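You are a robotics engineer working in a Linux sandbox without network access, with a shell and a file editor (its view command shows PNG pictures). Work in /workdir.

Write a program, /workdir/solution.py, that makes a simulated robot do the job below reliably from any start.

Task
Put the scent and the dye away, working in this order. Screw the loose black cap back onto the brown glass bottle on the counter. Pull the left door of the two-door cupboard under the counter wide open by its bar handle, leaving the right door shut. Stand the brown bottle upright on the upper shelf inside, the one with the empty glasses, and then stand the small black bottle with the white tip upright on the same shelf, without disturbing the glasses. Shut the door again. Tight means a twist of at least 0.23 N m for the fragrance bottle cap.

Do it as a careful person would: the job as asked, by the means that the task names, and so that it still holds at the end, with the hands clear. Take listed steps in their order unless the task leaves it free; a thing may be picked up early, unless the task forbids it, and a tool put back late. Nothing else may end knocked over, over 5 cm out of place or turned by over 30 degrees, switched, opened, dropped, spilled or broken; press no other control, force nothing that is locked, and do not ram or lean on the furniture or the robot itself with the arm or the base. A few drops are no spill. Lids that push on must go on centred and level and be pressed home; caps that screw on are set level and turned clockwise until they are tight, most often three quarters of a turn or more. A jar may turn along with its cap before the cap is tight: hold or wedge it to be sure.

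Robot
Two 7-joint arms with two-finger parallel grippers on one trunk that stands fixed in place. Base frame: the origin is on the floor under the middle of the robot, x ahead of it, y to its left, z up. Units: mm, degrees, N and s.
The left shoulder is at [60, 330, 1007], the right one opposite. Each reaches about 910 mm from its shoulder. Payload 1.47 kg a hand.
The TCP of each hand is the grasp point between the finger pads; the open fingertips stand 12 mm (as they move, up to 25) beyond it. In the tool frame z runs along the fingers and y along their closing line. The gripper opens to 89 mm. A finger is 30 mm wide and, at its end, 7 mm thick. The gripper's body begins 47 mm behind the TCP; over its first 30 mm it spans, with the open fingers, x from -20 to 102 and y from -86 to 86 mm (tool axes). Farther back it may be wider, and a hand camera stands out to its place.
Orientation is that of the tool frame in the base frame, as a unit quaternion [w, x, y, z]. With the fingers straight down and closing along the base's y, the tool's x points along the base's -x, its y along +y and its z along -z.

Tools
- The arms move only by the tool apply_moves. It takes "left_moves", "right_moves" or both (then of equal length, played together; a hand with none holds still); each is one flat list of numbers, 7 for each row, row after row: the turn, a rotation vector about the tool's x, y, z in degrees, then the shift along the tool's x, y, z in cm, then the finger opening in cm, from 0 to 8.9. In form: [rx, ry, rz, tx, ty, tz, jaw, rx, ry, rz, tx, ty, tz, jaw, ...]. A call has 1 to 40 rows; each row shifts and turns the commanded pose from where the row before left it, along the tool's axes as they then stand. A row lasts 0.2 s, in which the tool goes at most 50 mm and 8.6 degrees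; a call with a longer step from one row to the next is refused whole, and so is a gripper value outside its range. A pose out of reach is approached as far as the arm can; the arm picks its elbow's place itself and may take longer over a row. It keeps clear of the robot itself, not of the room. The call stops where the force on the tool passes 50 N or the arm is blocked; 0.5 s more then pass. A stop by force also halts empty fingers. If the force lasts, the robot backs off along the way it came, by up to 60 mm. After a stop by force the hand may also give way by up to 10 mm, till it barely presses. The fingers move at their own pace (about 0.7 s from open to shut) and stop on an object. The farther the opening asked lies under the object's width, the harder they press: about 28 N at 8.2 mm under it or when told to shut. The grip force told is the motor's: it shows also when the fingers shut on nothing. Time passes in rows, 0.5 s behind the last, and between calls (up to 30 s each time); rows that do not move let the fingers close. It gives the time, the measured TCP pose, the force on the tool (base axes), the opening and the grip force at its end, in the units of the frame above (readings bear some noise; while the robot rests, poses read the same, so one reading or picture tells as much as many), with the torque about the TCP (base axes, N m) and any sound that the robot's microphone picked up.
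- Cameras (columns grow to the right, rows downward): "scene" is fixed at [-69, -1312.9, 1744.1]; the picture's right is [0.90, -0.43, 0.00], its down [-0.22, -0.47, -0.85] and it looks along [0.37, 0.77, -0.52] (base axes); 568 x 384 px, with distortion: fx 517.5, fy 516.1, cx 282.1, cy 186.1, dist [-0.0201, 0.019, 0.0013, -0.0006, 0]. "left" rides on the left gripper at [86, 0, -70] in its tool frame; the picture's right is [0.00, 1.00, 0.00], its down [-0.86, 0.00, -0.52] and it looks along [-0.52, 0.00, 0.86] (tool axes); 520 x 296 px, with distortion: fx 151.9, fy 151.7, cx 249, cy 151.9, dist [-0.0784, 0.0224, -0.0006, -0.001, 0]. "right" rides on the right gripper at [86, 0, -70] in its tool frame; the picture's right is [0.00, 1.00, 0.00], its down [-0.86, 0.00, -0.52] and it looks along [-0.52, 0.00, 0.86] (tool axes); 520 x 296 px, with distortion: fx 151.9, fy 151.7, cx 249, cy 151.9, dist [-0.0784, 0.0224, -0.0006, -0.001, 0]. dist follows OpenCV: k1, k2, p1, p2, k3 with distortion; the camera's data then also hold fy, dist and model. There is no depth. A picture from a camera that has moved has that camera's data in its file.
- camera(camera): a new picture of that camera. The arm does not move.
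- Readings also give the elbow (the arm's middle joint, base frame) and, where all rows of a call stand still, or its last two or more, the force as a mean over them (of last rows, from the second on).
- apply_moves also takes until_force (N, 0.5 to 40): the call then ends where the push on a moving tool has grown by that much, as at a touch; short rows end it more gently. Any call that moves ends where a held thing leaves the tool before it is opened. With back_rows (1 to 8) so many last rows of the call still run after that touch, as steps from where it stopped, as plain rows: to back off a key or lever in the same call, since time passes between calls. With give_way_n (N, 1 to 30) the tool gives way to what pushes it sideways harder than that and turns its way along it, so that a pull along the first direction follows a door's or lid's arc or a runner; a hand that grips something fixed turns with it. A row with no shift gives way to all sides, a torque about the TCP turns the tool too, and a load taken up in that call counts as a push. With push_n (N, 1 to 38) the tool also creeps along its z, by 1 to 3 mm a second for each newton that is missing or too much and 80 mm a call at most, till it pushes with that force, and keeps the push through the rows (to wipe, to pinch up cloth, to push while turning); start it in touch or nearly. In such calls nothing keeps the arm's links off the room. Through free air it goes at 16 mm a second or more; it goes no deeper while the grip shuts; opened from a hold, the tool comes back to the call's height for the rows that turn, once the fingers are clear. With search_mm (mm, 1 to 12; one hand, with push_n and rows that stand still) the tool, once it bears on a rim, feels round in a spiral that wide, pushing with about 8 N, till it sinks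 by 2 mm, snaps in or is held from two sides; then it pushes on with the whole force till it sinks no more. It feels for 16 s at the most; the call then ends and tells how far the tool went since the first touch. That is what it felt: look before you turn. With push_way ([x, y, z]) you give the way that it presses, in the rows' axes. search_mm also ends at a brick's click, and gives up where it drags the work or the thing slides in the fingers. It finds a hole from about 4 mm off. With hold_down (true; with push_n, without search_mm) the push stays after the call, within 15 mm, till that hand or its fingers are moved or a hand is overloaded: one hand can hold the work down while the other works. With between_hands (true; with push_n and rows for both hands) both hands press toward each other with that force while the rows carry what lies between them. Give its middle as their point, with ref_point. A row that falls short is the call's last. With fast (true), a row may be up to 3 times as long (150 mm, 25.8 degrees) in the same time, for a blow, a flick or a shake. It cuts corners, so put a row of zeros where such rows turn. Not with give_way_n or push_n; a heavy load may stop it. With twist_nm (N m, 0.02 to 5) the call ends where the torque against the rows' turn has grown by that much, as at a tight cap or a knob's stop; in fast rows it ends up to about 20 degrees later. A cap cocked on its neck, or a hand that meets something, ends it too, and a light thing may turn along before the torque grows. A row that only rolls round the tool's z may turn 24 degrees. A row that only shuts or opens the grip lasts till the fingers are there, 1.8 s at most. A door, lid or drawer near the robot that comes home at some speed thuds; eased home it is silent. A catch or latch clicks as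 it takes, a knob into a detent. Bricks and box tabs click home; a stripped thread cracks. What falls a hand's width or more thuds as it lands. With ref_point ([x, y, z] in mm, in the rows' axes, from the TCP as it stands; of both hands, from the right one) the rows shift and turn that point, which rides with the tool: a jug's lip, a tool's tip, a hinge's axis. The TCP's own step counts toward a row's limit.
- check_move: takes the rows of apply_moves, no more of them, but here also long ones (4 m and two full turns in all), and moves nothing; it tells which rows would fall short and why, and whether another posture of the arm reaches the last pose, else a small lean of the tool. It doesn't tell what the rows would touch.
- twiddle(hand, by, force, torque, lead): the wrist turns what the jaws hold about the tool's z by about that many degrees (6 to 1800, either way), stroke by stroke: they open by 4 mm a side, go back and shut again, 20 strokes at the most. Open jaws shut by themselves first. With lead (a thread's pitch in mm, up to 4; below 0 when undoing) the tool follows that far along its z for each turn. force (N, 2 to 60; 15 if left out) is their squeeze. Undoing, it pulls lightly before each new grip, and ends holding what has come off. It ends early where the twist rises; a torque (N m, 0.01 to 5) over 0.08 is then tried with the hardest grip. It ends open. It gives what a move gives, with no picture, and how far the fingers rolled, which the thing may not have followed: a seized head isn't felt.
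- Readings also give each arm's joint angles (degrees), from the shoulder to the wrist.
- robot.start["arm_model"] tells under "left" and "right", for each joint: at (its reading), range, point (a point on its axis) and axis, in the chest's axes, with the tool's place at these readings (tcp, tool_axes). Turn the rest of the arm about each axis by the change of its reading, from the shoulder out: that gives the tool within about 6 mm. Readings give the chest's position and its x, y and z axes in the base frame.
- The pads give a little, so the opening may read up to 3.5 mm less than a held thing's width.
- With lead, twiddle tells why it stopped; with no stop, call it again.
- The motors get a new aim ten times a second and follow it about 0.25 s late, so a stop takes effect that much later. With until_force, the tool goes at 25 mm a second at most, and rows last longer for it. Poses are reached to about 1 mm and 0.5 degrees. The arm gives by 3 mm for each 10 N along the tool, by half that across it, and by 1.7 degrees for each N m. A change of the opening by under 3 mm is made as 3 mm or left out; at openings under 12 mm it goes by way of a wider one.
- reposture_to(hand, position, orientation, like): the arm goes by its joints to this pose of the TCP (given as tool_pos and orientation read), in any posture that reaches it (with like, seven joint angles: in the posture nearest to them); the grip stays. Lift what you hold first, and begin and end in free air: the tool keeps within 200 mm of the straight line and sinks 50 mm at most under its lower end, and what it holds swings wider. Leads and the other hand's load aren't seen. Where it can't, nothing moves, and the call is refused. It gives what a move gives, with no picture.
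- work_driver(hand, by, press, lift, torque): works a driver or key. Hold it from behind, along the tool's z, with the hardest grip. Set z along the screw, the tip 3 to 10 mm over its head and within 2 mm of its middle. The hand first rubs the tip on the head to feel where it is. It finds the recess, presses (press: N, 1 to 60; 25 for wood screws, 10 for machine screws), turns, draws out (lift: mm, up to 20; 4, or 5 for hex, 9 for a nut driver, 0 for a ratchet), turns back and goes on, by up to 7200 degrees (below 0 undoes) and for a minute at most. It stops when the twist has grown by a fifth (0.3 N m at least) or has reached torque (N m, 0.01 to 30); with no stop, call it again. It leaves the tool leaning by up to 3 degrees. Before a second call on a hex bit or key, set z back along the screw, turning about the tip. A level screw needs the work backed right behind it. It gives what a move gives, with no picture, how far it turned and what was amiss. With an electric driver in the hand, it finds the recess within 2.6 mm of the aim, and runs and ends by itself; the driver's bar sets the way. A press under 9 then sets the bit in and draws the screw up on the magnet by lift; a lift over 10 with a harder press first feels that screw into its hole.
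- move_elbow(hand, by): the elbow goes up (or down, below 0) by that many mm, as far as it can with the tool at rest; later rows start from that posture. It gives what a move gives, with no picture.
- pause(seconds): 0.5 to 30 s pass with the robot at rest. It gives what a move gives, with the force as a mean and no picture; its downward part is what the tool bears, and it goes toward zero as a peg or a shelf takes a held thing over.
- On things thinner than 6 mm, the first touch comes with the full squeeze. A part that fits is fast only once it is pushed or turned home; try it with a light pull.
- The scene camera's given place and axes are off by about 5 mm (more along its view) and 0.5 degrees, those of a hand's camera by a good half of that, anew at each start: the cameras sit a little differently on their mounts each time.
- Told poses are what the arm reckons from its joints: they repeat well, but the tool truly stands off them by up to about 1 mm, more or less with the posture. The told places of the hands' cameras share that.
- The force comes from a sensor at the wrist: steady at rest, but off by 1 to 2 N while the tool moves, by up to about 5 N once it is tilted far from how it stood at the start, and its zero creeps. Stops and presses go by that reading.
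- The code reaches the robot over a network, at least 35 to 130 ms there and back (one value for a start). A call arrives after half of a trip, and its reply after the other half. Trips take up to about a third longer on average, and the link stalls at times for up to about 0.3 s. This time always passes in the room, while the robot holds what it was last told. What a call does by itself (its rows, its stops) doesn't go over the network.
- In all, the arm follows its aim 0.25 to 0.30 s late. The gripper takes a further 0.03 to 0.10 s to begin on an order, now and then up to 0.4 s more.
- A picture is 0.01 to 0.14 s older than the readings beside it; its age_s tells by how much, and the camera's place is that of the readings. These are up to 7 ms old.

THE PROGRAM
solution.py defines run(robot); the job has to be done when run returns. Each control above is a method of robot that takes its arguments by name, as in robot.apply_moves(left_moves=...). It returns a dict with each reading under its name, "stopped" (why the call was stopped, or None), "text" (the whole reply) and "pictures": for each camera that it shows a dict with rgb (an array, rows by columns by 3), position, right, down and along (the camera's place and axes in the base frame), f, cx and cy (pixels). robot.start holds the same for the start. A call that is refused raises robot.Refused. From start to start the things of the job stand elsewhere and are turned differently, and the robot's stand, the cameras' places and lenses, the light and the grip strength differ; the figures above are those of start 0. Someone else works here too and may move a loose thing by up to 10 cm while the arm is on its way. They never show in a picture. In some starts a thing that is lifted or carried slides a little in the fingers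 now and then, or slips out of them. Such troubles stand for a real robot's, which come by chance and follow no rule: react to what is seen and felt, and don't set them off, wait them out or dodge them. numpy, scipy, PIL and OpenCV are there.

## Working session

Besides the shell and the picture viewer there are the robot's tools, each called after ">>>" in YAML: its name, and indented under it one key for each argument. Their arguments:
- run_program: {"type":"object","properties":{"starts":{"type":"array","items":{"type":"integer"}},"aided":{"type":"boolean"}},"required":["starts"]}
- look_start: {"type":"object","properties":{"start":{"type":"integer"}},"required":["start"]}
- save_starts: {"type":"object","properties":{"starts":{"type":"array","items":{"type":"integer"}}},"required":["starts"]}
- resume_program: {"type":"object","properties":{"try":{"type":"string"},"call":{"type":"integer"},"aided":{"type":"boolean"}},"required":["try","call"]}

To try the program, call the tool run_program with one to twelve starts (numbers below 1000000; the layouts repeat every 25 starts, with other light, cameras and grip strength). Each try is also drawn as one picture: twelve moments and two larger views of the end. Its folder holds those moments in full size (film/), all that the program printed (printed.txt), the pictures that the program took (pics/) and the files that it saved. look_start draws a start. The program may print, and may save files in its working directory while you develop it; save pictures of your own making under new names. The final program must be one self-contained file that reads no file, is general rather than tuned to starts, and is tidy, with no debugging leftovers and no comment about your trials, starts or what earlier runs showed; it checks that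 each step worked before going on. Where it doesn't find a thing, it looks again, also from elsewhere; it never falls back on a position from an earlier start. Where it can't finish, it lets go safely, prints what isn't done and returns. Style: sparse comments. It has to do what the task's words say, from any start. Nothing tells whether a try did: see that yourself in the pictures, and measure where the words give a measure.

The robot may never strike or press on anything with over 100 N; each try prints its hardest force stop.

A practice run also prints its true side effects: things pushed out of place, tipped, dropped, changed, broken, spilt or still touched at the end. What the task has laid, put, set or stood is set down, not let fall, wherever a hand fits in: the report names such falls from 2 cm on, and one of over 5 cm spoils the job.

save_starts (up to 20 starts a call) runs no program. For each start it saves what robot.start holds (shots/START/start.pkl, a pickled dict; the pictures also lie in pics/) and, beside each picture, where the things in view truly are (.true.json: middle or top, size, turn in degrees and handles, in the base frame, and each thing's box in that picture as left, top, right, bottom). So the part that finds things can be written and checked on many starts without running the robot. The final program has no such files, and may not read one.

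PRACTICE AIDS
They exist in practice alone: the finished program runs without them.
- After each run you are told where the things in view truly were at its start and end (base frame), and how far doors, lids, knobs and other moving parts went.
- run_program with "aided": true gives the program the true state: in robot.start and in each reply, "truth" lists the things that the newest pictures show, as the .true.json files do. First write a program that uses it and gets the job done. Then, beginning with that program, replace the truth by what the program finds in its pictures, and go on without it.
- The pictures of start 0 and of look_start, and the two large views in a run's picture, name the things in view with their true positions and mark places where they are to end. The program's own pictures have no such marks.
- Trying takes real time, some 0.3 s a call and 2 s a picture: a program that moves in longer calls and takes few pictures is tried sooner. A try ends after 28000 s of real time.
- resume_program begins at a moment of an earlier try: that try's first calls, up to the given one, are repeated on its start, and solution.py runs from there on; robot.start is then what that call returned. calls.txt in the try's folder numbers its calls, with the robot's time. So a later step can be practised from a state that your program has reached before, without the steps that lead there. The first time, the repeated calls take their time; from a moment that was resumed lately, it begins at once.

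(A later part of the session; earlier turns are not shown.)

```bash
cd /workdir; cat dev/src/c_body.py dev/src/e_work.py
```

```text
class Body:
    """The robot's two arms: readings, moves and pictures."""

    def __init__(self, robot):
        self.robot, self.now = robot, robot.start
        chest = np.array(self.now['chest position'], float)
        self.arms = {hand: Arm(self.now['arm_model'][hand], chest) for hand in HANDS}
        self.jaw = {hand: min(self.width(hand), 89.) for hand in HANDS}

    def call(self, tool, **arguments):
        try:
            self.now = getattr(self.robot, tool)(**arguments)
        except self.robot.Refused as refusal:
            raise Trouble(f'{tool} was refused ({refusal})')
        return self.now['stopped']

    def pose(self, hand):
        w, x, y, z = self.now[hand + '_orientation']
        return np.array(self.now[hand + '_tool_pos'], float), Rotation.from_quat([x, y, z, w]).as_matrix()

    def joints(self, hand):
        return np.radians(self.now[hand + '_joint angles'])

    def force(self, hand):
        return np.array(self.now[hand + '_force'], float)

    def torque(self, hand):
        return np.array(self.now[hand + '_wrist_torque'], float)

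    def width(self, hand):
        return self.now[hand + '_gripper_width']

    def rows(self, hand, rows, **feel):
        """Play rows of turn (degrees) and shift (mm) in the tool's axes; gives why it stopped, if it did."""
        rows = np.array(rows, float)
        rows = np.c_[rows[:, :3], rows[:, 3:] / 10, np.full(len(rows), self.jaw[hand] / 10)]
        for first in range(0, len(rows), 40):
            if self.call('apply_moves', **{hand + '_moves': rows[first:first + 40].ravel().tolist()}, **feel):
                break
        return self.now['stopped']

    def move(self, hand, poses, step=30., turn=7., **feel):
        way = [self.pose(hand)] + spaced([self.pose(hand)] + list(poses), step, turn)
        return self.rows(hand, [[*Rotation.from_matrix(R0.T @ R1).as_rotvec(degrees=True), *(R0.T @ (p1 - p0))]
                                for (p0, R0), (p1, R1) in zip(way, way[1:])], **feel)

    def shift(self, hand, by, step=30., **feel):
        p, R = self.pose(hand)
        return self.move(hand, [(p + by, R)], step, **feel)

    def grip(self, hand, jaw):
        self.jaw[hand] = float(np.clip(jaw, 0, 89))
        self.rows(hand, np.zeros((1, 6)))
        return self.width(hand)

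    def rest(self, seconds=.5):
        self.call('pause', seconds=seconds)

    def follow(self, hand, path, space):
        """Take the arm along a joint path: by rows where its own posture stays near, else by its joints."""
        arm = self.arms[hand]
        P, R = arm.poses(path)
        needed = np.minimum(space.gaps(path), 20) - 6
        at = 0
        while at < len(path) - 1 or np.abs(self.joints(hand) - path[-1]).max() > np.radians(4):
            q, ahead = self.joints(hand), []
            for i in range(at + 1, len(path)):
                q, miss = arm.solve(q, P[i], R[i], 3)
                if miss[0] > 1 or np.abs(q - path[i]).max() > np.radians(9) or arm.agility(q)[0] < .04:
                    break
                ahead.append(q[0])
            count = np.argmin(np.r_[(space.gaps(np.array(ahead)) > needed[at + 1:][:len(ahead)]).all(1), 0]) if ahead else 0
            if count > 2 or 0 < count == len(path) - 1 - at:
                stopped = self.move(hand, zip(P[at + 1:at + 1 + count], R[at + 1:]), 45, 8)
                at += count
            else:
                last = at == len(path) - 1
                near = np.abs(path[at + 1:] - self.joints(hand)).max(1) < np.radians(13)
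                at = min(at + max(np.argmin(np.r_[near, 0]), 1), len(path) - 1)
                x, y, z, w = Rotation.from_matrix(R[at]).as_quat()
                stopped = self.call('reposture_to', hand=hand, position=P[at].tolist(), orientation=[w, x, y, z],
                                    like=np.degrees(path[at]).tolist())
                if last and not stopped:
                    break
            if stopped:
                raise Trouble(f'the {hand} arm was stopped ({stopped})')
            if np.abs(self.joints(hand) - path[at]).max() > np.radians(20):
                return False
        return True


OTHER = {'left': 'right', 'right': 'left'}
JAW = {'bottle': 76., 'dye': 58., 'cap': 48.}
BAR_JAW = 42.
SIDE_PITCHES = (12, 20, 28, 36, 44)
HOVER = TOP + 165
Plan = namedtuple('Plan', 'cost hand tag path joints lead travel')


class NoWay(Trouble):
    """No clear way was found for the arm."""


def raised(pose, by):
    return pose[0] + by * UP, pose[1]


def backed(pose, by):
    return pose[0] - by * pose[1][:, 2], pose[1]


def chain(poses, counts):
    """The poses with so many steps from each to the next."""
    return poses[:1] + [pose for a, b, n in zip(poses, poses[1:], counts) for pose in between(a, b, n)]


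def grasp(name, foot, yaw, pitch):
    R = aim(yaw, pitch)
    if name == 'cap':
        return foot + (3.5 + 15 * R[2, 0]) * UP - 24.5 * R[:, 2], R
    return foot + (SIZE[name][1] - 40 if pitch > 60 else .4 * SIZE[name][1]) * UP, R


def way_in(pose):
    """From above down to a grasp on the counter, in six poses."""
    before = backed(pose, 80)
    return chain([raised(before, max(HOVER - before[0][2], 30)), before, pose], (3, 2))


class Workplace:
    """What is known of the room, and the ways of looking, reaching, taking and setting down in it."""

    def __init__(self, robot):
        self.body = Body(robot)
        self.cupboard, self.door, self.clutter = None, 0., []
        self.things, self.load = {}, dict.fromkeys(HANDS)
        self.loose = ['bottle', 'dye', 'cap']
        self.views = []

    def view(self, camera, pictures=None):
        pictures = pictures or self.body.robot.camera(camera=camera)['pictures']
        balls = []
        for hand in HANDS:
            p, R = self.body.pose(hand)
            space = Space(self.body.arms[hand], self.body.width(hand), [], load=self.load[hand])
            own = np.vstack([space.hand, [(0, y, -64, 24) for y in range(-40, 41, 10)]])
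            balls += [space.balls(self.body.joints(hand))[:space.first_palm], np.c_[p + own[:, :3] @ R.T, own[:, 3]]]
        return View(pictures[camera], np.vstack(balls))

    def standing(self):
        held = [load.name for load in self.load.values() if load]
        return [name for name in self.loose if name not in held]

    def survey(self, pictures=None):
        """Find the counter and what stands on it with all cameras, from other places too where need be."""
        views = [self.view(camera, pictures) for camera in ('scene', *HANDS)]
        for hand, ahead in ((None, 0), ('right', 420), ('left', 420), ('right', 600), ('left', 600)):
            if hand and self.cupboard:
                self.attempt(self.hover, hand, ahead)
            elif hand:
                self.body.rows(hand, [[0, 0, 15 if ahead < 500 else -15, 0, 0, 0]] * 2)
            if hand:
                views += [self.view(hand), self.view('scene')]
            self.cupboard = self.cupboard or find_cupboard(views)
            if self.cupboard:
                things = find_things(views, self.cupboard, self.standing())
                self.things.update(things)
                if len(things) == len(self.standing()):
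                    break
        if not self.cupboard:
            raise Trouble('the counter was not found')
        if not self.views:
            self.views, self.clutter = views, find_clutter(views, self.cupboard, things)
        for name in set(self.standing()) - set(things):
            self.things.pop(name, None)

    def where(self, name):
        if name not in self.things:
            raise Trouble(f'the {name} was not found')
        return self.things[name]

    def look(self, hand, wanted, again=True):
        """Update the things from a hand's camera; tells whether all still stand about where they were thought."""
        view, still = self.view(hand), True
        if view.at[2] > HOVER and not self.door:
            self.views.append(view)
        for name, fits in view.sightings(self.standing(), self.cupboard, self.things).items():
            old = self.things.get(name)
            fits = [foot for fit, foot in fits if fit > CHANCE_FIT[name] + .12 and np.linalg.norm(foot - view.at) < 520
                    and (old is None or np.linalg.norm(foot - old) < 135)
                    and (name == wanted or view.shows(foot + 25 * CIRCLE + SIZE[name][1] * np.arange(2)[:, None, None] * UP))]
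            if fits:
                moved = old is None or np.linalg.norm(fits[0] - old) > 16
                if moved or name == wanted:
                    self.things[name] = fits[0]
                still &= not moved
            elif name == wanted and again:
                pose = self.body.pose(hand)
                self.go(hand, [raised(backed(pose, 50), 20)])
                still &= self.look(hand, wanted, False)
                self.go(hand, [pose])
                break
            elif name == wanted:
                raise Trouble(f'the {name} is not where it was')
        return still

    def space(self, hand, jaw, touch=(), load=None, door=None, roof=False, other=None):
        """The room as this arm meets it; its fingers may touch the things named."""
        blocks = self.cupboard.blocks(self.door if door is None else door) + self.clutter
        for name, foot in self.things.items():
            if not (load and load.name == name):
                margin = 0 if name in touch else 5
                blocks += [block(foot, 0, (0, 0), (foot[2], foot[2] + z), r + margin, name in touch) for r, z in BULK[name]]
        if roof:
            blocks.append(self.cupboard.box(TOP_U, TOP_V, (TOP, TOP + 100)))
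        if other is None:
            other = self.balls(OTHER[hand])
        return Space(self.body.arms[hand], jaw, blocks, other, load)

    def balls(self, hand):
        return Space(self.body.arms[hand], self.body.width(hand), [], load=self.load[hand]).balls(self.body.joints(hand))

    def plans(self, hand, candidates, spaces, travel):
        """Ranked plans for candidates of the form (extra cost, tag, tool path)."""
        if not candidates:
            return []
        extra, tags, paths = zip(*candidates)
        return [Plan(cost, hand, tags[i], paths[i], joints, lead, travel)
                for cost, i, joints, lead in options(spaces, paths, extra, self.body.joints(hand), travel)]

    def approach(self, plans, purpose):
        """Bring the hand to the beginning of the best plan that has a clear way to it."""
        plans = sorted(plans, key=lambda plan: plan.cost)
        for plan in plans[:2] + [plan for plan in plans[2:] if plan.lead][:6] + plans[2:40:10]:
            if plan.lead:
                if not rehearse(plan.travel, self.body.joints(plan.hand), plan.lead):
                    continue
                self.go(plan.hand, thinned([self.body.pose(plan.hand)] + plan.lead), 45)
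            if np.abs(self.body.joints(plan.hand) - plan.joints[0]).max() > np.radians(10 if plan.lead else 0):
                way = route(plan.travel, self.body.joints(plan.hand), plan.joints[0])
                if way is None:
                    continue
                if not self.body.follow(plan.hand, way, plan.travel):
                    raise Trouble(f'the {plan.hand} arm took another posture than planned')
                self.go(plan.hand, plan.path[:1], 45)
            return plan
        raise NoWay(f'no way was found {purpose}')

    def go(self, hand, poses, step=30.):
        if self.body.move(hand, poses, step):
            raise Trouble(f"the {hand} hand was stopped ({self.body.now['stopped']})")

    def attempt(self, action, *arguments):
        try:
            action(*arguments)
            return True
        except Trouble as trouble:
            print(f'Trouble: {trouble}.')
            return False

    def hover(self, hand, ahead):
        """Hold the hand high, so far from its shoulder toward the counter."""
        shoulder, space = self.body.arms[hand].shoulder, self.space(hand, 89, roof=True)
        to = rot_z(bearing(self.cupboard.at(100, -280, 0) - shoulder))[:, 0]
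        candidates = [(0, None, [(shoulder + ahead * to + 170 * UP, aim(bearing(to), pitch, roll))])
                      for pitch in (60, 75) for roll in (0, 150, 180, 210)]
        self.body.jaw[hand] = 89.
        self.approach(self.plans(hand, candidates, [space], space), 'to look over the counter')

    def park(self, hand):
        """Put an idle hand out of the other's way."""
        shoulder = self.body.arms[hand].shoulder
        spot = shoulder + (250, np.sign(shoulder[1]) * 40, 240)
        if np.linalg.norm(self.body.pose(hand)[0] - spot) > 110:
            space = self.space(hand, self.body.jaw[hand], roof=True)
            candidates = [(abs(shift) / 200, None, [(spot + (0, shift, 0), aim(yaw, pitch, roll))]) for shift in (-70, 0, 70)
                          for yaw in (-40, 0, 40) for pitch in (50, 70, 90) for roll in range(0, 360, 90)]
            self.approach(self.plans(hand, candidates, [space], space), f'to park the {hand} hand')

    def grasp_plans(self, hand, name, pitches, extra=lambda yaw, pitch: 0):
        foot = self.where(name)
        toward = bearing(foot - self.body.arms[hand].shoulder)
        candidates = [(extra(toward + turn, pitch), (toward + turn, pitch), way_in(grasp(name, foot, toward + turn, pitch)))
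                      for pitch in pitches for turn in (range(-180, 180, 10) if pitch == 90 else range(-80, 81, 10))]
        spaces = [self.space(hand, JAW[name])] * 4 + [self.space(hand, JAW[name], [name])] * 2
        return self.plans(hand, candidates, spaces, self.space(hand, JAW[name], roof=True))

    def close_in(self, name, planner):
        """Go down to a thing by the best of the planner's plans, looking on the way; gives that plan."""
        for _ in range(4):
            foot, plans = self.where(name), planner()
            for hand in {plan.hand for plan in plans}:
                self.body.jaw[hand] = JAW[name]
            plan = self.approach(plans, f'to the {name}')
            if not self.look(plan.hand, name):
                continue
            if plan.path[5][1][2, 2] > -.8:
                self.go(plan.hand, [(p + self.things[name] - foot, R) for p, R in plan.path[3:4]])
                if not self.look(plan.hand, name):
                    self.go(plan.hand, plan.path[:1])
                    continue
            plan = plan._replace(path=[(p + self.things[name] - foot, R) for p, R in plan.path])
            self.go(plan.hand, plan.path[5:6], 22)
            return plan
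        raise Trouble(f'the {name} kept moving')

    def shut_on(self, hand, name):
        width = self.body.grip(hand, 0)
        if not -5 < width - 2 * SIZE[name][0] < 3:
            raise Trouble(f'the {name} was not gripped (opening {width} mm)')

    def lift(self, hand, name, by=30.):
        """Take the gripped thing as the hand's load and raise it."""
        p, R = self.body.pose(hand)
        self.load[hand] = Load(name, R.T @ (self.things.pop(name) - p) * (1, 0, 1), R.T @ UP)
        self.go(hand, [raised((p, R), by)], 15)
        self.still_held(hand)

    def still_held(self, hand):
        if self.body.width(hand) < 18:
            raise Trouble(f'the {self.load[hand].name} slipped out of the fingers')

    def take(self, name, planner):
        hand = self.close_in(name, planner).hand
        self.shut_on(hand, name)
        self.lift(hand, name)
        return hand

    def setting_plans(self, hand, load, R, spots, turns, shelf=False):
        """Plans to set a load, held upright at R, down at one of the spots (extra cost, foot), turned by one of turns."""
        candidates = []
        for extra, foot in spots:
            for turn in turns:
                down = foot - rot_z(turn) @ R @ load.foot, rot_z(turn) @ R
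                if shelf:
                    entry = down[0] + 35 * UP - 230 * rot_z(bearing(down[1][:, 2]))[:, 0], down[1]
                    path = chain([entry, raised(down, 28), down, backed(down, 70), raised(entry, 20)], (5, 1, 2, 4))
                else:
                    path = [raised(down, 28)] + way_in(down)[::-1]
                candidates.append((extra, foot, path))
        loaded, free = self.space(hand, 2 * SIZE[load.name][0], load=load), self.space(hand, JAW[load.name])
        return self.plans(hand, candidates, [loaded] * (6 if shelf else 1) + [free] * (7 if shelf else 6), loaded)

    def set_down(self, hand, plans):
        """Carry the hand's load to its place, lower it till it stands, let go and draw back."""
        name = self.load[hand].name
        plan = self.approach(plans, f'to set the {name} down')
        down = int(np.argmin([p[2] for p, _ in plan.path]))
        if down > 1:
            self.go(hand, [plan.path[down - 1]], 25)
        self.still_held(hand)
        self.body.move(hand, [raised(plan.path[down], -14)], 4, until_force=4.)
        self.still_held(hand)
        if not self.body.now['stopped']:
            raise Trouble(f'the {name} found no ground')
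        sunk = self.body.pose(hand)[0] - plan.path[down][0]
        self.body.grip(hand, JAW[name])
        self.load[hand], self.things[name] = None, plan.tag
        self.go(hand, [(plan.path[down + 2][0] + max(sunk[2], 0) * UP, plan.path[down][1]), plan.path[-1]], 30)

    def spots(self, name, merit):
        """The best free places on the counter as (cost, foot); merit gives the cost of places for the purpose."""
        feet = self.cupboard.at(np.arange(TOP_U[0] + 45, 200, 15.)[:, None], np.arange(-690, 200, 20.), TOP).reshape(-1, 3)
        cost = merit(feet) + self.crowding(name, feet)
        best = []
        for i in np.argsort(cost):
            if len(best) < 8 and all(np.linalg.norm(feet[i] - foot) > 35 for _, foot in best):
                best.append((cost[i], feet[i]))
        return best

    def crowding(self, name, feet):
        others = [post(foot, *SIZE[other]) for other, foot in self.things.items() if other != name]
        room = distance_to(feet + 5 * UP, others + self.clutter + [self.cupboard.box((588, 600), TOP_V, (0, 2000))])
        return 3 * ramp(room, 135, 60) + 20 * (room < 50) + ramp(self.cupboard.local(feet)[:, 0] - TOP_U[0], 65, 15)

    def reach_of(self, hand, feet):
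        return np.linalg.norm((feet - self.body.arms[hand].shoulder)[..., :2], axis=-1)

    def put_on_counter(self, hand, merit):
        load = self.load[hand]
        self.set_down(hand, self.setting_plans(hand, load, self.body.pose(hand)[1], self.spots(load.name, merit),
                                               range(-60, 61, 10)))

    def fetch(self, name, merit):
        """Bring a thing to a better place on the counter, with whichever hand can."""
        spot = self.spots(name, merit)[0][1]
        hands = [hand for hand in HANDS if max(self.reach_of(hand, np.array([spot, self.where(name)]))) < 890]
        pitches = (90, 76, 62) if name == 'cap' else (*SIDE_PITCHES, 90)

        def fitting(hand):
            far = self.reach_of(hand, spot)
            return lambda yaw, pitch: 5 * (far > 910 - 2.6 * pitch) + (name == 'cap') * (90 - pitch) / 50

        hand = self.take(name, lambda: [plan for hand in hands for plan in self.grasp_plans(hand, name, pitches, fitting(hand))])
        self.put_on_counter(hand, merit)
        return hand
```

```bash
cd /workdir; cat dev/src/f_job.py
```

```text
RIM, SEATED, CAP_GRIP = 100., 90., 115.  # above the bottle's foot: the cap's lower edge on the rim and in the neck; the TCP
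TWIST, STROKE, THREAD = .33, 70., 310.


def rolled(pose, by):
    return pose[0], pose[1] @ rot_z(by)


class Job(Workplace):
    """The steps of the task; each raises Trouble where it cannot be sure that it worked."""

    def __init__(self, robot):
        super().__init__(robot)
        self.screwer, self.handles_seen = None, False

    def centring_plans(self, hand, name):
        """Plans to grip a thing from above twice, the second time crosswise."""
        candidates = []
        for yaw in range(0, 360, 15):
            for turn in (-90, 90):
                pose = grasp(name, self.where(name), yaw, 90)
                last = rolled(pose, turn)
                candidates.append((0, turn, way_in(pose) + chain([pose, last, raised(last, HOVER - pose[0][2])], (6, 2))[1:]))
        spaces = [self.space(hand, JAW[name])] * 4 + [self.space(hand, JAW[name], [name])] * 10
        return self.plans(hand, candidates, spaces, self.space(hand, JAW[name], roof=True))

    def centre(self, hand, name):
        """Push a thing onto the tool's axis with two crosswise grips, which tells its place exactly; ends gripping."""
        plan = self.close_in(name, lambda: self.centring_plans(hand, name))
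        self.shut_on(hand, name)
        first = self.body.pose(hand)
        self.body.grip(hand, JAW[name])
        self.roll(hand, plan.tag)
        self.shut_on(hand, name)
        second = self.body.pose(hand)
        across = np.array([first[1][:2, 1], second[1][:2, 1]])
        self.things[name] = np.r_[np.linalg.solve(across, (across * [first[0][:2], second[0][:2]]).sum(1)), TOP]

    def roll(self, hand, by, pace=22., **feel):
        count = int(np.ceil(abs(by) / pace))
        stopped = self.body.rows(hand, [[0, 0, by / count, 0, 0, 0]] * count, **feel)
        if stopped and not feel:
            raise Trouble(f'the {hand} hand was stopped ({stopped})')
        return stopped

    def let_go_upward(self, hand, jaw, height):
        self.body.grip(hand, jaw)
        p, R = self.body.pose(hand)
        self.go(hand, [(np.r_[p[:2], height], R)])

    def arrange(self):
        """Bring bottle and cap to where the screwing hand can work on them from above."""
        hand = self.screwer
        helper, bottle, cap = OTHER[hand], self.where('bottle'), self.where('cap')

        def for_bottle(feet):
            near, far = self.reach_of(hand, feet), self.reach_of(helper, feet)
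            return (6 * ramp(near, 630, 680) + 3 * ramp(near, 480, 380) + 2.5 * ramp(far, 800, 870) + far / 1000
                    + np.linalg.norm(feet - bottle, axis=-1) / 800)

        def for_cap(feet):
            return 6 * ramp(self.reach_of(hand, feet), 640, 710) + np.linalg.norm(feet - cap, axis=-1) / 400

        self.park(helper)
        at_edge = not self.cupboard.bears(bottle, 30)
        if at_edge or for_bottle(bottle) > self.spots('bottle', for_bottle)[0][0] + 1.2 or not self.centring_plans(hand, 'bottle'):
            self.fetch('bottle', for_bottle)
        self.park(helper)
        if not self.centring_plans(hand, 'cap'):
            self.fetch('cap', for_cap)
        self.park(helper)

    def start_cap(self):
        """Set the cap level on the neck and turn it in as far as the loose bottle stays put."""
        hand = self.screwer = min(HANDS, key=lambda hand: self.reach_of(hand, self.where('cap')))
        self.arrange()
        self.centre(hand, 'bottle')
        self.let_go_upward(hand, JAW['bottle'], HOVER)
        foot = self.things['bottle']
        self.centre(hand, 'cap')
        held = self.body.pose(hand)[1].T @ (self.things['cap'] - self.body.pose(hand)[0])
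        self.lift(hand, 'cap', RIM + 30)
        self.things['bottle'] = foot

        def on_neck(R, height):
            return foot + height * UP - R @ held, R

        candidates = [(0, None, [on_neck(aim(yaw, 90), RIM + 30)] + [on_neck(aim(yaw - turn, 90), SEATED)
                                                                     for turn in np.linspace(0, THREAD, 11)])
                      for yaw in range(0, 360, 15)]
        spaces = [self.space(hand, 28, ['bottle'])] * 12
        R = self.approach(self.plans(hand, candidates, spaces, self.space(hand, 28, load=self.load[hand])), 'to the neck').path[0][1]
        if not self.look(hand, 'bottle'):
            raise Trouble('things have been moved')
        self.things['bottle'] = foot
        self.seat(hand, on_neck(R, 0)[0], R)
        self.roll(hand, THREAD, 14, push_n=9.)
        self.load[hand] = None
        self.loose.remove('cap')
        self.things['bottle'] = np.r_[self.body.pose(hand)[0][:2], TOP]
        self.let_go_upward(hand, JAW['cap'], HOVER + 10)

    def seat(self, hand, base, R):
        """Lower the cap over the neck. Where it lands on the rim, the torque tells on which side the neck is."""
        self.go(hand, [(base + (RIM + 6) * UP, R)], 15)
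        self.body.rest()
        idle = self.body.force(hand), self.body.torque(hand)
        places = base[:2] + np.mgrid[-4:4:.1, -4:4:.1].reshape(2, -1).T
        doubt = np.linalg.norm(places - base[:2], axis=1) / .7
        for _ in range(16):
            self.still_held(hand)
            self.body.shift(hand, (base + SEATED * UP - self.body.pose(hand)[0])[2] * UP - 6 * UP, 2.2, until_force=3.)
            height = self.body.pose(hand)[0][2] - base[2]
            if self.body.now['stopped'] and height < SEATED + 2.5:
                return
            if abs(height - RIM) > 4:
                break
            self.body.rows(hand, [[0, 0, 0, 0, 0, 3]] + [[0] * 6] * 4)
            push, turn = self.body.force(hand)[2] - idle[0][2], self.body.torque(hand) - idle[1]
            if push > 1.5:
                off = self.body.pose(hand)[0][:2] - places
                apart = np.linalg.norm(off, axis=1, keepdims=True)
                side = np.array([turn[1], -turn[0]]) * 100 / push
                doubt += np.minimum(((off / (apart + .1) - side) ** 2).sum(1), 3) + 2 * ramp(apart[:, 0], .55, .25)
                chance = np.exp(doubt.min() - doubt)
                step = chance @ places / chance.sum() - self.body.pose(hand)[0][:2]
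                self.body.rows(hand, [[0, 0, 0, 0, 0, -6], [0] * 6, [0, 0, 0, *(np.r_[step, 0] @ R)]])
        self.go(hand, [(base + (RIM + 30) * UP, R)])
        raise Trouble('the cap did not sink onto the neck')

    def holding_plans(self, hand, foot, other, grips):
        """Plans to hold the bottle at foot from the side, under the other hand."""
        candidates = []
        for yaw, pitch, height in grips:
            pose = foot + height * UP, aim(yaw, pitch)
            candidates.append((0, (yaw, pitch, height), chain([raised(backed(pose, 170), 110), backed(pose, 110), pose], (3, 3))))
        spaces = [self.space(hand, JAW['bottle'], ['bottle'], other=other)] * 7
        return self.plans(hand, candidates, spaces, self.space(hand, JAW['bottle'], roof=True, other=other))

    def meeting(self, foot, load=None):
        """A grip for the helping hand on the bottle at foot, and plans for the screwing hand's strokes beside it."""
        hand, helper = self.screwer, OTHER[self.screwer]
        arm, top = self.body.arms[hand], foot + CAP_GRIP * UP
        bare = Space(arm, 0, [])
        over = arm.solve(self.body.joints(hand), top, self.body.pose(hand)[1], 10)[0]
        toward = bearing(foot - self.body.arms[helper].shoulder)
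        grips = [(toward + turn, pitch, height) for turn in range(-70, 71, 10) for pitch in (3, 8, 13, 18) for height in (32, 42)]
        tried = set()
        for hold in self.holding_plans(helper, foot, bare.balls(over)[:bare.first_palm], grips):
            if hold.tag not in tried and len(tried) < 8:
                tried.add(hold.tag)
                other = Space(self.body.arms[helper], JAW['bottle'], []).balls(hold.joints[-1])
                candidates = [(0, None, [(top + 50 * UP * (not load), aim(yaw, 90))] +
                               [(top, aim(yaw - turn, 90)) for turn in np.linspace(0, STROKE, 6)])
                              for yaw in hold.tag[0] + STROKE / 2 + np.arange(-30, 31, 15)]
                strokes = self.plans(hand, candidates, [self.space(hand, 38, ['bottle'], other=other)] * 7,
                                     self.space(hand, JAW['cap'], load=load))
                if strokes:
                    return hold.tag, strokes
        return None, []

    def tighten_cap(self):
        """Hold the bottle with the other hand and turn the cap tight; out of that hand's reach, bring it nearer."""
        hand, helper = self.screwer, OTHER[self.screwer]
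        foot = home = self.where('bottle')
        grip, strokes = self.meeting(foot)
        if grip:
            self.body.jaw[hand] = 38.
            self.go(hand, self.approach(strokes, 'to the cap').path[1:2])
        else:
            self.lift_by_cap(hand)
            shoulder = self.body.arms[helper].shoulder
            for distance in (840, 790, 720, 640):
                foot = np.r_[(shoulder + (home - shoulder) * min(distance / self.reach_of(helper, home), 1))[:2], TOP + 30]
                grip, strokes = self.meeting(foot, self.load[hand])
                if grip:
                    break
            self.approach(strokes, 'to the other hand')
        self.body.jaw[helper] = JAW['bottle']
        hold = self.approach(self.holding_plans(helper, foot, self.balls(hand), [grip]), 'to hold the bottle')
        self.go(helper, hold.path[3::3], 25)
        self.shut_on(helper, 'bottle')
        try:
            self.turn_tight(hand)
        finally:
            self.body.grip(helper, JAW['bottle'])
            self.go(helper, hold.path[3::-3])
            if self.load[hand]:
                self.put_on_counter(hand, lambda feet: np.linalg.norm(feet - home, axis=-1) / 100)
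            else:
                self.let_go_upward(hand, 38, HOVER + 10)

    def lift_by_cap(self, hand):
        top = self.where('bottle') + CAP_GRIP * UP
        candidates = [(0, None, chain([(top + 55 * UP, aim(yaw, 90)), (top, aim(yaw, 90))], (1,))) for yaw in range(0, 360, 15)]
        self.body.jaw[hand] = JAW['cap']
        space = self.space(hand, JAW['cap'], ['bottle'])
        self.go(hand, self.approach(self.plans(hand, candidates, [space] * 2, space), 'to the cap').path[1:])
        self.shut_on(hand, 'cap')
        self.lift(hand, 'bottle')

    def turn_tight(self, hand):
        """Turn by strokes till the cap resists, then by small steps till it bears the twist at rest; ends gripping it."""
        self.body.rest()
        idle, start = self.body.torque(hand)[2], self.body.pose(hand)[1]
        for _ in range(9):
            self.shut_on(hand, 'cap')
            stopped = self.roll(hand, STROKE - 24, 5, twist_nm=.18)
            if stopped or self.body.torque(hand)[2] - idle > .12:
                for _ in range(8):
                    self.body.rows(hand, [[0, 0, 3, 0, 0, 0]] + [[0] * 6] * 3)
                    if self.body.torque(hand)[2] - idle > TWIST:
                        return
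            self.body.grip(hand, 38)
            self.roll(hand, np.degrees(turn_between(self.body.pose(hand)[1], start) @ start[:, 2]))
        self.shut_on(hand, 'cap')
        raise Trouble('the cap does not get tight')

    def bar_pose(self, door, hold):
        z, skew, follow, shut_pitch, open_pitch, roll = hold
        R = aim(self.cupboard.yaw + skew - follow * door, shut_pitch + (open_pitch - shut_pitch) * ramp(door, 5, 45), roll)
        return self.cupboard.at(BAR_U, BAR_V, z, door) - 6 * R[:, 2], R

    def door_plans(self, hand, end):
        """Plans to take the door by its bar from where it stands to the angle end."""
        holds = [(819, 0, 1, first, last, roll) for first in (24, 33, 42) for last in (45, 60, 75, 88) for roll in (0, 180)]
        holds += [(765, skew, follow, first, last, roll) for skew in (-30, -15, 0, 15, 30) for follow in (.3, .6, 1)
                  for first, last in ((20, 20), (40, 40), (40, 52)) for roll in (0, 180)]
        angles = np.linspace(self.door, end, 10)
        candidates = []
        for hold in holds:
            arc = [self.bar_pose(angle, hold) for angle in angles]
            candidates.append((0, hold, between(backed(arc[0], 165), arc[0], 3) + arc[1:] + between(arc[-1], backed(arc[-1], 110), 2)))
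        spaces = [self.space(hand, BAR_JAW, door=angle) for angle in (self.door, self.door, *angles, end, end)]
        return self.plans(hand, candidates, spaces, self.space(hand, BAR_JAW, roof=True))

    def swing(self, goal, enough):
        """Take the door to the goal angle, in several grips where one does not reach."""
        for _ in range(5):
            if abs(self.door - goal) <= enough:
                return
            hands = sorted(HANDS, key=lambda hand: self.reach_of(hand, self.cupboard.at(BAR_U, BAR_V, 0, min(self.door, goal))))
            plans = []
            for share in (1, .93, .75, .55, .35):
                for hand in hands:
                    if not plans:
                        self.park(OTHER[hand])
                        end = self.door + (goal - self.door) * share
                        plans = self.door_plans(hand, end)
            if plans:
                self.body.jaw[plans[0].hand] = BAR_JAW
            plan = self.approach(plans, 'to the door')
            if self.handles_seen or self.see_handles(plan.hand):
                self.pull(plan.hand, plan.tag, end)
        raise Trouble('the door did not get there')

    def see_handles(self, hand):
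        """Place the cupboard exactly by its handles; tells whether they were about where thought."""
        seen = find_handles(self.view(hand), self.cupboard)
        if seen is None:
            raise Trouble('the handles were not seen')
        shift, self.cupboard = np.linalg.norm(seen.hinge - self.cupboard.hinge), seen
        self.handles_seen = shift < 12
        return self.handles_seen

    def door_at(self, hand):
        p, R = self.body.pose(hand)
        return (bearing((BAR_U, BAR_V)) - bearing(self.cupboard.local(p + 6 * R[:, 2])) + 90) % 360 - 90

    def pull(self, hand, hold, end):
        """Grip the bar and take it round the hinge, whose place is mended by the pull felt along the door."""
        self.go(hand, [backed(self.bar_pose(self.door, hold), 110), self.bar_pose(self.door, hold)], 25)
        rest = self.body.force(hand)
        self.body.grip(hand, 0)
        for angle in np.linspace(self.door, max(end, 4), int(abs(end - self.door) / 15) + 2)[1:]:
            if not 7 < self.body.width(hand) < 17:
                raise Trouble('the bar is not in the fingers')
            outward = self.cupboard.at(BAR_U, BAR_V, 0, self.door) - self.cupboard.hinge
            outward /= np.linalg.norm(outward)
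            self.cupboard.hinge += outward * .13 * ((self.body.force(hand) - rest) @ outward)
            try:
                self.go(hand, [self.bar_pose(a, hold) for a in np.linspace(self.door, angle, 6)[1:]])
            finally:
                self.door = self.door_at(hand)
        if end == 0:
            closed = self.body.move(hand, [self.bar_pose(a, hold) for a in (2, 0, -2.5)], 4, until_force=10.)
            self.door = self.door_at(hand)
            if closed and self.door < 1.3:
                self.door = 0.
        self.body.grip(hand, BAR_JAW)
        self.go(hand, [backed(self.body.pose(hand), 110)])

    def open_door(self):
        if not self.handles_seen:
            self.cupboard = find_cupboard(self.views) or self.cupboard
        self.swing(min(self.cupboard.widest(8), 88), 7)

    def shut_door(self):
        self.swing(0, 0)

    def shelving_plans(self, hand, load, R):
        sides = (-140, -180, -220, -260, -300)
        spots = [(.3 * (load.name == 'bottle') * (2 - abs(i - 2)) + (u < 90) * .2, self.cupboard.at(u, v, SHELF))
                 for i, v in enumerate(sides) for u in (80, 115)]
        return self.setting_plans(hand, load, R, spots, self.cupboard.yaw - bearing(R[:, 2]) + np.arange(-45, 46, 9), True)

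    def stow(self, name):
        """Stand a thing on the upper shelf."""
        costs = {}
        for hand in sorted(HANDS, key=lambda hand: self.reach_of(hand, self.cupboard.at(0, -DOOR_WIDTH, 0))):
            if not costs:
                self.park(OTHER[hand])
                for pitch in SIDE_PITCHES:
                    p, R = grasp(name, np.zeros(3), 0, pitch)
                    plans = self.shelving_plans(hand, Load(name, -R.T @ p, R.T @ UP), R)
                    if plans:
                        costs[pitch], shelver = plans[0].cost, hand
        if not costs:
            raise NoWay('no way was found onto the shelf')

        def planner():
            return self.grasp_plans(shelver, name, costs, lambda yaw, pitch: costs[pitch])

        if not planner():
            self.fetch(name, lambda feet: np.abs(self.reach_of(shelver, feet) - 680) / 60)
            self.park(OTHER[shelver])
        self.take(name, planner)
        self.set_down(shelver, self.shelving_plans(shelver, self.load[shelver], self.body.pose(shelver)[1]))
        self.loose.remove(name)

    def withdraw(self, hand):
        """Open an empty hand and draw it back into free air."""
        if self.body.jaw[hand] < 30:
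            self.body.grip(hand, min(self.body.width(hand) + 25, 89))
        space, pose = self.space(hand, self.body.jaw[hand], list(self.things)), self.body.pose(hand)
        if self.space(hand, self.body.jaw[hand], roof=True).gaps(self.body.joints(hand)).min() < 15:
            back, level = backed(pose, 75), pose[1][:, 2] * (1, 1, 0)
            ends = [raised(back, max(HOVER - back[0][2], 20)), (back[0] - 170 * level, back[1]), backed(pose, 120)]
            end = max(ends, key=lambda end: space.hand_gap(*map(np.array, zip(*between(back, end, 6)))).min() + end[0][2] / 20)
            self.go(hand, [back, end], 20)

    def clear_hands(self):
        """Put down what the hands hold and draw them back."""
        for hand in sorted(HANDS, key=lambda hand: self.load[hand] is not None):
            if self.load[hand] and self.body.width(hand) > 18:
                self.put_on_counter(hand, lambda feet: np.linalg.norm(feet - self.body.pose(hand)[0], axis=-1) / 200
                                    + 6 * ramp(self.reach_of(hand, feet), 650, 720))
            self.load[hand] = None
            self.withdraw(hand)

    def recover(self):
        self.clear_hands()
        self.survey()


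def run(robot):
    job = Job(robot)
    steps = [('finding the things', lambda: job.survey(robot.start['pictures'])),
             ('setting the cap on', job.start_cap), ('tightening the cap', job.tighten_cap),
             ('opening the door', job.open_door), ('shelving the brown bottle', lambda: job.stow('bottle')),
             ('shelving the dye', lambda: job.stow('dye')), ('shutting the door', job.shut_door)]
    for number, (_, step) in enumerate(steps):
        for tries_left in (3, 2, 1, 0):
            if job.attempt(step):
                break
            if not tries_left or not job.cupboard:
                if job.cupboard:
                    job.attempt(job.clear_hands)
                print('Not done: ' + ', '.join(name for name, _ in steps[number:]) + '.')
                return
            job.attempt(job.recover)
    print('Done.')
```

```bash
cd /workdir; cat dev/src/d_sight.py
```

```text
# Looks of the things from the foot up: height, radius, and how the part below counts as dark low, dark high, white.
PROFILE = {'bottle': [(0, 22, 0, 0, 0), (9, 23, 1, 0, 0), (50, 23, .25, 0, 0), (62, 23, .3, 1, 0), (80, 10, .3, 1, 0),
                      (94, 10, 0, .7, 0), (95, 13, 0, 0, 0), (106, 13, 0, 0, 0)],
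           'dye': [(0, 13.5, 0, 0, 0), (17, 14, 1, 0, 0), (43, 14, .06, .06, 0), (63, 14, 0, 1, 0), (64, 11, 0, 1, 0),
                   (82, 10, 0, 0, 1), (95, 2, 0, 0, 1)],
           'cap': [(0, 14, 0, 0, 0), (17, 14, 1, 1, 0)]}
CHANCE_FIT = {'bottle': .15, 'dye': .22, 'cap': .47}
DEEPEST = 390.  # no hand reaches farther in over the counter
CIRCLE = rot_z(np.arange(0, 360, 15))[:, :, 0]


def ramp(x, zero, one):
    return np.clip((x - zero) / (one - zero), 0, 1)


def peak_of(score):
    """Row and column of the highest value, to a fraction of a cell."""
    at = np.array(np.unravel_index(np.argmax(score), score.shape))
    fine = at.astype(float)
    for axis, step in enumerate(np.eye(score.ndim, dtype=int)):
        if 0 < at[axis] < score.shape[axis] - 1:
            a, b, c = (score[tuple(at + k * step)] for k in (-1, 0, 1))
            fine[axis] += (c - a) / (2 * (2 * b - a - c) + 1e-9)
    return fine


class View:
    """A picture with its camera; `free` marks the pixels that the robot (given as balls) leaves free."""

    def __init__(self, data, balls):
        self.rgb = np.asarray(data['rgb'], np.float32)
        self.at = np.array(data['position'], float)
        self.axes = np.array([data['right'], data['down'], data['along']], float)
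        self.lens = np.array([[data['f'], 0, data['cx']], [0, data.get('fy', data['f']), data['cy']], [0, 0, 1.]])
        self.warp = np.array(data.get('dist', np.zeros(5)), float)
        self.size = self.rgb.shape[1::-1]
        w, h = self.size[0] // 2, self.size[1] // 2
        self.sight = self.rays(np.stack(np.meshgrid(np.arange(w), np.arange(h)), -1) * 2 + .5).astype(np.float32)
        free = np.ones((h, w), np.uint8)
        for *centre, r in balls:
            to = np.array(centre) - self.at
            r += 2.5 + .008 * np.linalg.norm(to)
            if to @ to > (r + 25) ** 2:
                free[self.sight @ to.astype(np.float32) > np.sqrt(to @ to - r * r)] = 0
        self.free = self.enlarged(cv2.morphologyEx(free, cv2.MORPH_OPEN, np.ones((5, 5), np.uint8)))

    def enlarged(self, half):
        return cv2.resize(half.astype(np.float32), self.size, interpolation=cv2.INTER_NEAREST)

    def rays(self, pixels):
        flat = cv2.undistortPointsIter(np.reshape(pixels, (-1, 1, 2)).astype(float), self.lens, self.warp, None, None,
                                       (3, 20, 1e-6))[:, 0]
        way = np.c_[flat, np.ones(len(flat))] @ self.axes
        return (way / np.linalg.norm(way, axis=1)[:, None]).reshape(np.shape(pixels)[:-1] + (3,))

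    def on_plane(self, rays, z):
        return self.at + rays * ((z - self.at[2]) / np.minimum(rays[..., 2:], -1e-3))

    def project(self, X):
        c = (X - self.at) @ self.axes.T
        x, y = (np.clip(c[..., i] / np.maximum(c[..., 2], 1e-3), -2.6, 2.6) for i in (0, 1))
        k1, k2, p1, p2, k3 = self.warp
        r = x * x + y * y
        g = np.maximum(1 + r * (k1 + r * (k2 + r * k3)), .7)
        bent = np.stack([x * g + 2 * p1 * x * y + p2 * (r + 2 * x * x), y * g + p1 * (r + 2 * y * y) + 2 * p2 * x * y], -1)
        return bent * self.lens.diagonal()[:2] + self.lens[:2, 2]

    def sample(self, image, X):
        """The image's values at the points X (rows by columns by 3); zero outside the picture."""
        return cv2.remap(image, self.project(X).astype(np.float32), None, cv2.INTER_LINEAR)

    def warmth(self):
        """About 1 on wood and 0 on grey or white, whatever the colour of the light."""
        red, _, blue = np.moveaxis(cv2.GaussianBlur(self.rgb, (0, 0), .8), 2, 0)
        lit = (self.free > 0) & (red > np.percentile(red, 40)) & (red < 250)
        warm = red - blue * np.percentile(red[lit] / (blue[lit] + 1), 12)
        return warm / max(np.percentile(warm[lit], 92), 8)

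    def region(self, cupboard, z, u, v):
        """Free pixels that look at a level rectangle of the cupboard's frame."""
        p = cupboard.local(self.on_plane(self.sight, z))
        return self.free * self.enlarged((p[..., 0] > u[0]) & (p[..., 0] < u[1]) & (p[..., 1] > v[0]) & (p[..., 1] < v[1])) > 0

    def shades(self, ground):
        """How brown, how black, how much darker and how white each pixel is, against the ground pixels' colour."""
        ratio = self.rgb / np.maximum(np.median(self.rgb[ground], 0), 1)
        glare = cv2.medianBlur(np.where(ground, np.clip(ratio[..., 1], 1, 2.5) * 100, 100).astype(np.uint8), 31) / np.float32(100)
        red, green, blue = np.moveaxis(ratio, 2, 0) / glare
        reddish = ramp((red - green) / (red + green + .15), .06, .2)
        brown = ramp(green, .7, .4) * (.25 + .75 * reddish)
        white = ramp(blue / (red + .01), 1.02, 1.12) * ramp(green, .5, .7)
        return brown, ramp(green, .66, .4) * (1 - reddish), ramp(green, .8, .45), white

    def drawn(self, name, foot):
        """The thing's picture in four layers (dark low, dark high, white, all) and the corner of this cut-out."""
        rings = self.project(np.array([foot + z * UP + r * CIRCLE for z, r, *_ in PROFILE[name]]))
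        corner = np.floor(rings.min((0, 1))).astype(int) - 8
        w, h = np.minimum(np.ceil(rings.max((0, 1))).astype(int) + 9 - corner, 400)
        layers = np.zeros((3 * h, 3 * w, 4), np.float32)
        for a, b, (_, _, *shade) in zip(rings, rings[1:], PROFILE[name][1:]):
            outline = cv2.convexHull(np.round((np.vstack([a, b]) - corner) * 3 + 1).astype(np.int32))
            cv2.fillConvexPoly(layers, outline, (*shade, 1))
        return cv2.split(cv2.resize(layers, (w, h), interpolation=cv2.INTER_AREA)), corner

    def hiding(self, name, foot):
        """The pixels that a thing takes up."""
        layers, corner = self.drawn(name, foot)
        return cv2.dilate(cv2.warpAffine(layers[3], np.c_[np.eye(2), corner], self.size), np.ones((3, 3))) > .2

    def match(self, name, foot, dark, dim, white, free):
        """Fit a thing that stands about at foot to the shades; gives how well it fits (0 to 1) and its foot."""
        middle = SIZE[name][1] * .4 * UP
        for spread in (1., .3, .1):
            if np.linalg.norm(foot + middle - self.at) < 60 or not self.shows(foot + middle):
                return 0., foot
            (low, high, tip, inside), corner = self.drawn(name, foot)
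            rim = int(np.clip(np.sqrt(inside.sum()) / 6, 4 if name == 'cap' else 3, 6))
            light = tip + cv2.dilate(inside, cv2.getStructuringElement(cv2.MORPH_ELLIPSE, (2 * rim + 1,) * 2)) - inside
            play = int(spread * max(inside.shape) / 2) + 2

            def mean(image, part):
                cut = cv2.warpAffine(image, np.c_[np.eye(2), play - corner], np.add(part.shape[::-1], 2 * play))
                return cv2.matchTemplate(cut, part / (part.sum() + 1e-3), cv2.TM_CCORR)

            parts = [(dark, low), (dark, high), (white, tip)]
            weights = [min(part.sum() / inside.sum(), .15) for _, part in parts]
            score = np.prod([(np.abs(mean(shade * free, part)) / np.maximum(mean(free, part), .8)) ** (weight / sum(weights))
                             for (shade, part), weight in zip(parts, weights) if weight], 0)
            score -= mean(dim * free, light) + np.maximum(.75 - mean(free, light), 0)
            pixel = self.project(foot + middle) + peak_of(score)[::-1] - play
            foot = self.on_plane(self.rays(pixel), foot[2] + middle[2]) - middle
        return float(score.max()), foot

    def shows(self, points):
        pixels = self.project(points)
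        return bool((pixels > 0).all() and (pixels < self.size).all())

    def sightings(self, names, cupboard, expected=()):
        """For each of the things, the places on the counter where this view shows it, as (fit, foot)."""
        ground = self.region(cupboard, TOP, TOP_U, TOP_V)
        if ground.sum() < 1500:
            return {name: [] for name in names}
        brown, black, dim, white = self.shades(ground)
        found, free = {}, self.free
        for name in (name for name in PROFILE if name in names):
            dark = brown if name == 'bottle' else black
            _, _, stats, centres = cv2.connectedComponentsWithStats(((dark * free > .5) & ground).astype(np.uint8))
            blobs = [i for i in 1 + np.argsort(-stats[1:, 4])[:12] if stats[i, 4] > 4]
            lift = SIZE[name][1] * .35
            feet = [self.on_plane(self.rays(centres[i]), TOP + lift) - lift * UP for i in blobs]
            fits = []
            for foot in feet + ([expected[name]] if name in expected else []):
                fit, foot = self.match(name, foot, dark, dim if name == 'cap' else (dim + dark) / 2, white, free)
                fit += .17 * (name in expected and np.linalg.norm(foot - expected[name]) < 25)
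                if fit > CHANCE_FIT[name] and cupboard.bears(foot, 0) and cupboard.local(foot)[0] < DEEPEST:
                    fits.append((fit, foot))
            found[name] = sorted(fits, key=lambda f: -f[0])
            if fits and found[name][0][0] > CHANCE_FIT[name] + .14:
                free = free * ~self.hiding(name, found[name][0][1])
        return found


def find_cupboard(views):
    """Lay the counter top over the wood seen in the views, then fit its edges; None if it is not there."""
    warmth = [view.warmth() for view in views]
    cells = np.arange(-1800, 1801, 15.)
    grid = np.stack([*np.meshgrid(cells, cells, indexing='ij'), np.full((len(cells),) * 2, TOP - 5)], -1)
    seen = [view.sample(view.free, grid) for view in views]
    wood = sum((ramp(view.sample(warm, grid), .35, .7) - .5) * free for view, warm, free in zip(views, warmth, seen))
    wood = wood / np.maximum(sum(seen), 1)
    box = np.array([np.ptp(TOP_V), np.ptp(TOP_U)]) // 30 * 2 + 1
    best = (0,)
    for yaw in range(-88, 89, 2):
        turned = cv2.warpAffine(wood, cv2.getRotationMatrix2D(((len(cells) - 1) / 2,) * 2, -yaw, 1), wood.shape)
        inner, outer = (cv2.boxFilter(turned, -1, tuple(map(int, box + k)), normalize=False, borderType=0) for k in (0, 12))
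        score = np.where(cells[:, None] > 0, 2 * inner - outer, 0)
        i, j = np.unravel_index(np.argmax(score), score.shape)
        best = max(best, (score[i, j], yaw, cells[i], cells[j]))
    if best[0] < .12 * box.prod():
        return None
    pose = np.array([*(rot_z(best[1]) @ (best[2] - np.mean(TOP_U), best[3] - np.mean(TOP_V), 0))[:2], best[1]])
    for play in (130, 60, 45):
        points, outward, trust = map(np.concatenate, zip(*(
            counter_edge(view, warm, Cupboard(*pose), play) for view, warm in zip(views, warmth))))
        if len(points) < 15:
            return None
        edge = np.where(outward > 0, (TOP_U[1], TOP_V[1], 0), (TOP_U[0], TOP_V[0], 0))

        def misses(x):
            return np.r_[((Cupboard(*x).local(points) - edge) * outward).sum(1) * trust, (x - pose) / 200]

        pose = optimize.least_squares(misses, pose, loss='soft_l1' if play > 100 else 'cauchy', x_scale=(1, 1, .1)).x
    return Cupboard(*pose)


def counter_edge(view, warmth, cupboard, play):
    """Points where the wood ends, with the outward way (cupboard frame) of their side and the trust in them."""
    found = []
    across = np.linspace(-play, play, 101)
    for axis, side in ((0, 0), (1, 0), (1, 1), (0, 1)):
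        limits, out = (TOP_U, TOP_V), np.eye(3)[axis] * (2 * side - 1)
        along = np.arange(limits[1 - axis][0] + 20, 170 if axis and side else limits[1 - axis][1] - 40, 12 if axis else 20)
        faces = side == 0 and cupboard.local(view.at)[axis] < limits[axis][0]
        P = np.outer(along, np.eye(3)[1 - axis]) + np.eye(3)[axis] * limits[axis][side] + UP * (TOP - TOP_THICK * faces)
        X = cupboard.at(*np.moveaxis(P[:, None] + across[:, None] * out, -1, 0))
        level = view.sample(warmth, X)
        if side:  # the walls shade the wood beside them
            light = view.sample(view.rgb[..., 0], X) + 1
            level *= np.median(light[:, :20], 1, keepdims=True) / light
        for x, w, free in zip(X, level, view.sample(view.free, X).min(1)):
            inner, outer = np.median(w[:20]), np.median(w[-20:])
            if free > .99 and inner - outer > .3:
                point = x[np.argmax(np.cumsum(w - (inner + outer) / 2))] + (x[1] - x[0]) / 2
                way = point - view.at
                slant = abs(way[2]) / np.hypot(way[2], way @ rot_z(cupboard.yaw) @ out)
                found.append((point, out, slant / (2 + .007 * np.linalg.norm(way))))
    return [np.reshape([f[i] for f in found], shape) for i, shape in enumerate(((-1, 3), (-1, 3), (-1,)))]


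def find_things(views, cupboard, names):
    """The feet of those things on the counter that the views agree on."""
    sightings = [view.sightings(names, cupboard) for view in views]
    things = {}
    for name in names:
        best = .08
        for _, foot in (sighting for seen in sightings for sighting in seen[name]):
            support, feet = 0., []
            for view, seen in zip(views, sightings):
                near = [(fit, other) for fit, other in seen[name] if np.linalg.norm(other - foot) < 45]
                if near:
                    support += near[0][0] - CHANCE_FIT[name]
                    feet.append((near[0][1], near[0][0] / np.linalg.norm(foot - view.at) ** 2))
                elif view.sample(view.free, foot + 10 * UP + 25 * CIRCLE[None]).min() > .5:
                    support -= .12
            if support > best:
                best, things[name] = support, np.average([f for f, _ in feet], 0, [w for _, w in feet])
    return things


def find_clutter(views, cupboard, things):
    """Blocks for all else on the counter: the space through which no view sees bare wood."""
    u, v, levels = np.arange(0, 540, 10.), np.arange(-760, 470, 10.), (8, 35, 65, 100, 160)
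    bare, taken = np.zeros((2, len(levels) - 1, len(u), len(v)), bool)
    for view in views:
        ground = view.region(cupboard, TOP, TOP_U, TOP_V)
        if ground.sum() < 1500:
            continue
        light = cv2.GaussianBlur(view.rgb[..., 0], (0, 0), .8) + 1
        tint = view.warmth() / light
        around = cv2.medianBlur(np.where(ground, light - 1, np.median(light[ground])).astype(np.uint8), 61)
        odd = (tint < .72 * np.median(tint[ground])) | (light < .8 * around)
        mine = sum((view.hiding(name, foot) for name, foot in things.items() if view.shows(foot)), np.zeros(odd.shape))
        free = view.free * (cv2.dilate(mine, np.ones((11, 11))) == 0)
        for i, z in enumerate(levels[:-1]):
            X = cupboard.at(u[:, None], v, TOP + z)
            bare[i] |= view.sample(view.free * ~odd, X) > .9
            taken[i] |= view.sample(free * odd, X) > .5
    solid = taken & ~bare
    count, labels = cv2.connectedComponents(cv2.morphologyEx(solid[0].astype(np.uint8), cv2.MORPH_OPEN, np.ones((3, 3))))
    blocks = []
    for cells in (labels == k for k in range(1, count)):
        i, j = np.nonzero(cells)
        centre, size, yaw = cv2.minAreaRect(np.c_[u[i], v[j]].astype(np.float32))
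        top = levels[np.argmin([(level & cells).sum() > .15 * len(i) for level in solid] + [False])]
        blocks.append(block(cupboard.at(*centre, 0), cupboard.yaw + yaw, np.array(size) / 2, (TOP, TOP + top), 15))
    return blocks


def upright_lines(view, feet, z, offsets):
    """Brightness beside upright lines, by line, piece of height and offset across the view; and which pieces show."""
    to = feet[:, :2] - view.at[:2]
    across = np.c_[to[:, 1], -to[:, 0], np.zeros(len(to))] / np.linalg.norm(to, axis=1)[:, None]
    X = feet[:, None, None] + np.linspace(*z, 24)[:, None, None] * UP + np.array(offsets)[:, None] * across[:, None, None]
    X = X.reshape(len(feet), -1, 3)
    light, free = (view.sample(image, X).reshape(len(feet), 4, 6, -1) for image in (np.log(view.rgb.mean(2) + 10), view.free))
    return light.mean(2), free.min((2, 3)) > .9


def bar_fit(view, feet):
    """How clearly both sides of an upright bar handle show at each of the feet."""
    light, shown = upright_lines(view, feet, (BAR_Z[0] + 6, BAR_Z[1] - 6), (-7.6, -4.4, 4.4, 7.6))
    sides = (np.minimum(np.abs(light[..., 1::2] - light[..., ::2]), .4) * shown[..., None]).sum(1)
    return np.sqrt(sides.prod(1)) / np.maximum(shown.sum(1), 2)


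def find_handles(view, cupboard):
    """The cupboard moved sideways till both bars and the gap between the shut doors lie as seen, or None."""
    shifts = np.arange(-80, 80, .5)
    left, right, gap = (cupboard.at(u, v + shifts, 0) for u, v in ((BAR_U, BAR_V), (BAR_U, RIGHT_BAR_V), (0, -DOOR_WIDTH)))
    light, shown = upright_lines(view, gap, (560, 850), (-4, 0, 4))
    crack = (np.clip(light[..., ::2].min(2) - light[..., 1], 0, .3) * shown).sum(1) / np.maximum(shown.sum(1), 2)
    score = sum(ndimage.gaussian_filter1d(part, 3) for part in (bar_fit(view, left), bar_fit(view, right), crack))
    if score.max() < .15:
        return None
    return Cupboard(*cupboard.at(0, shifts[np.argmax(score)], 0)[:2], cupboard.yaw)
```

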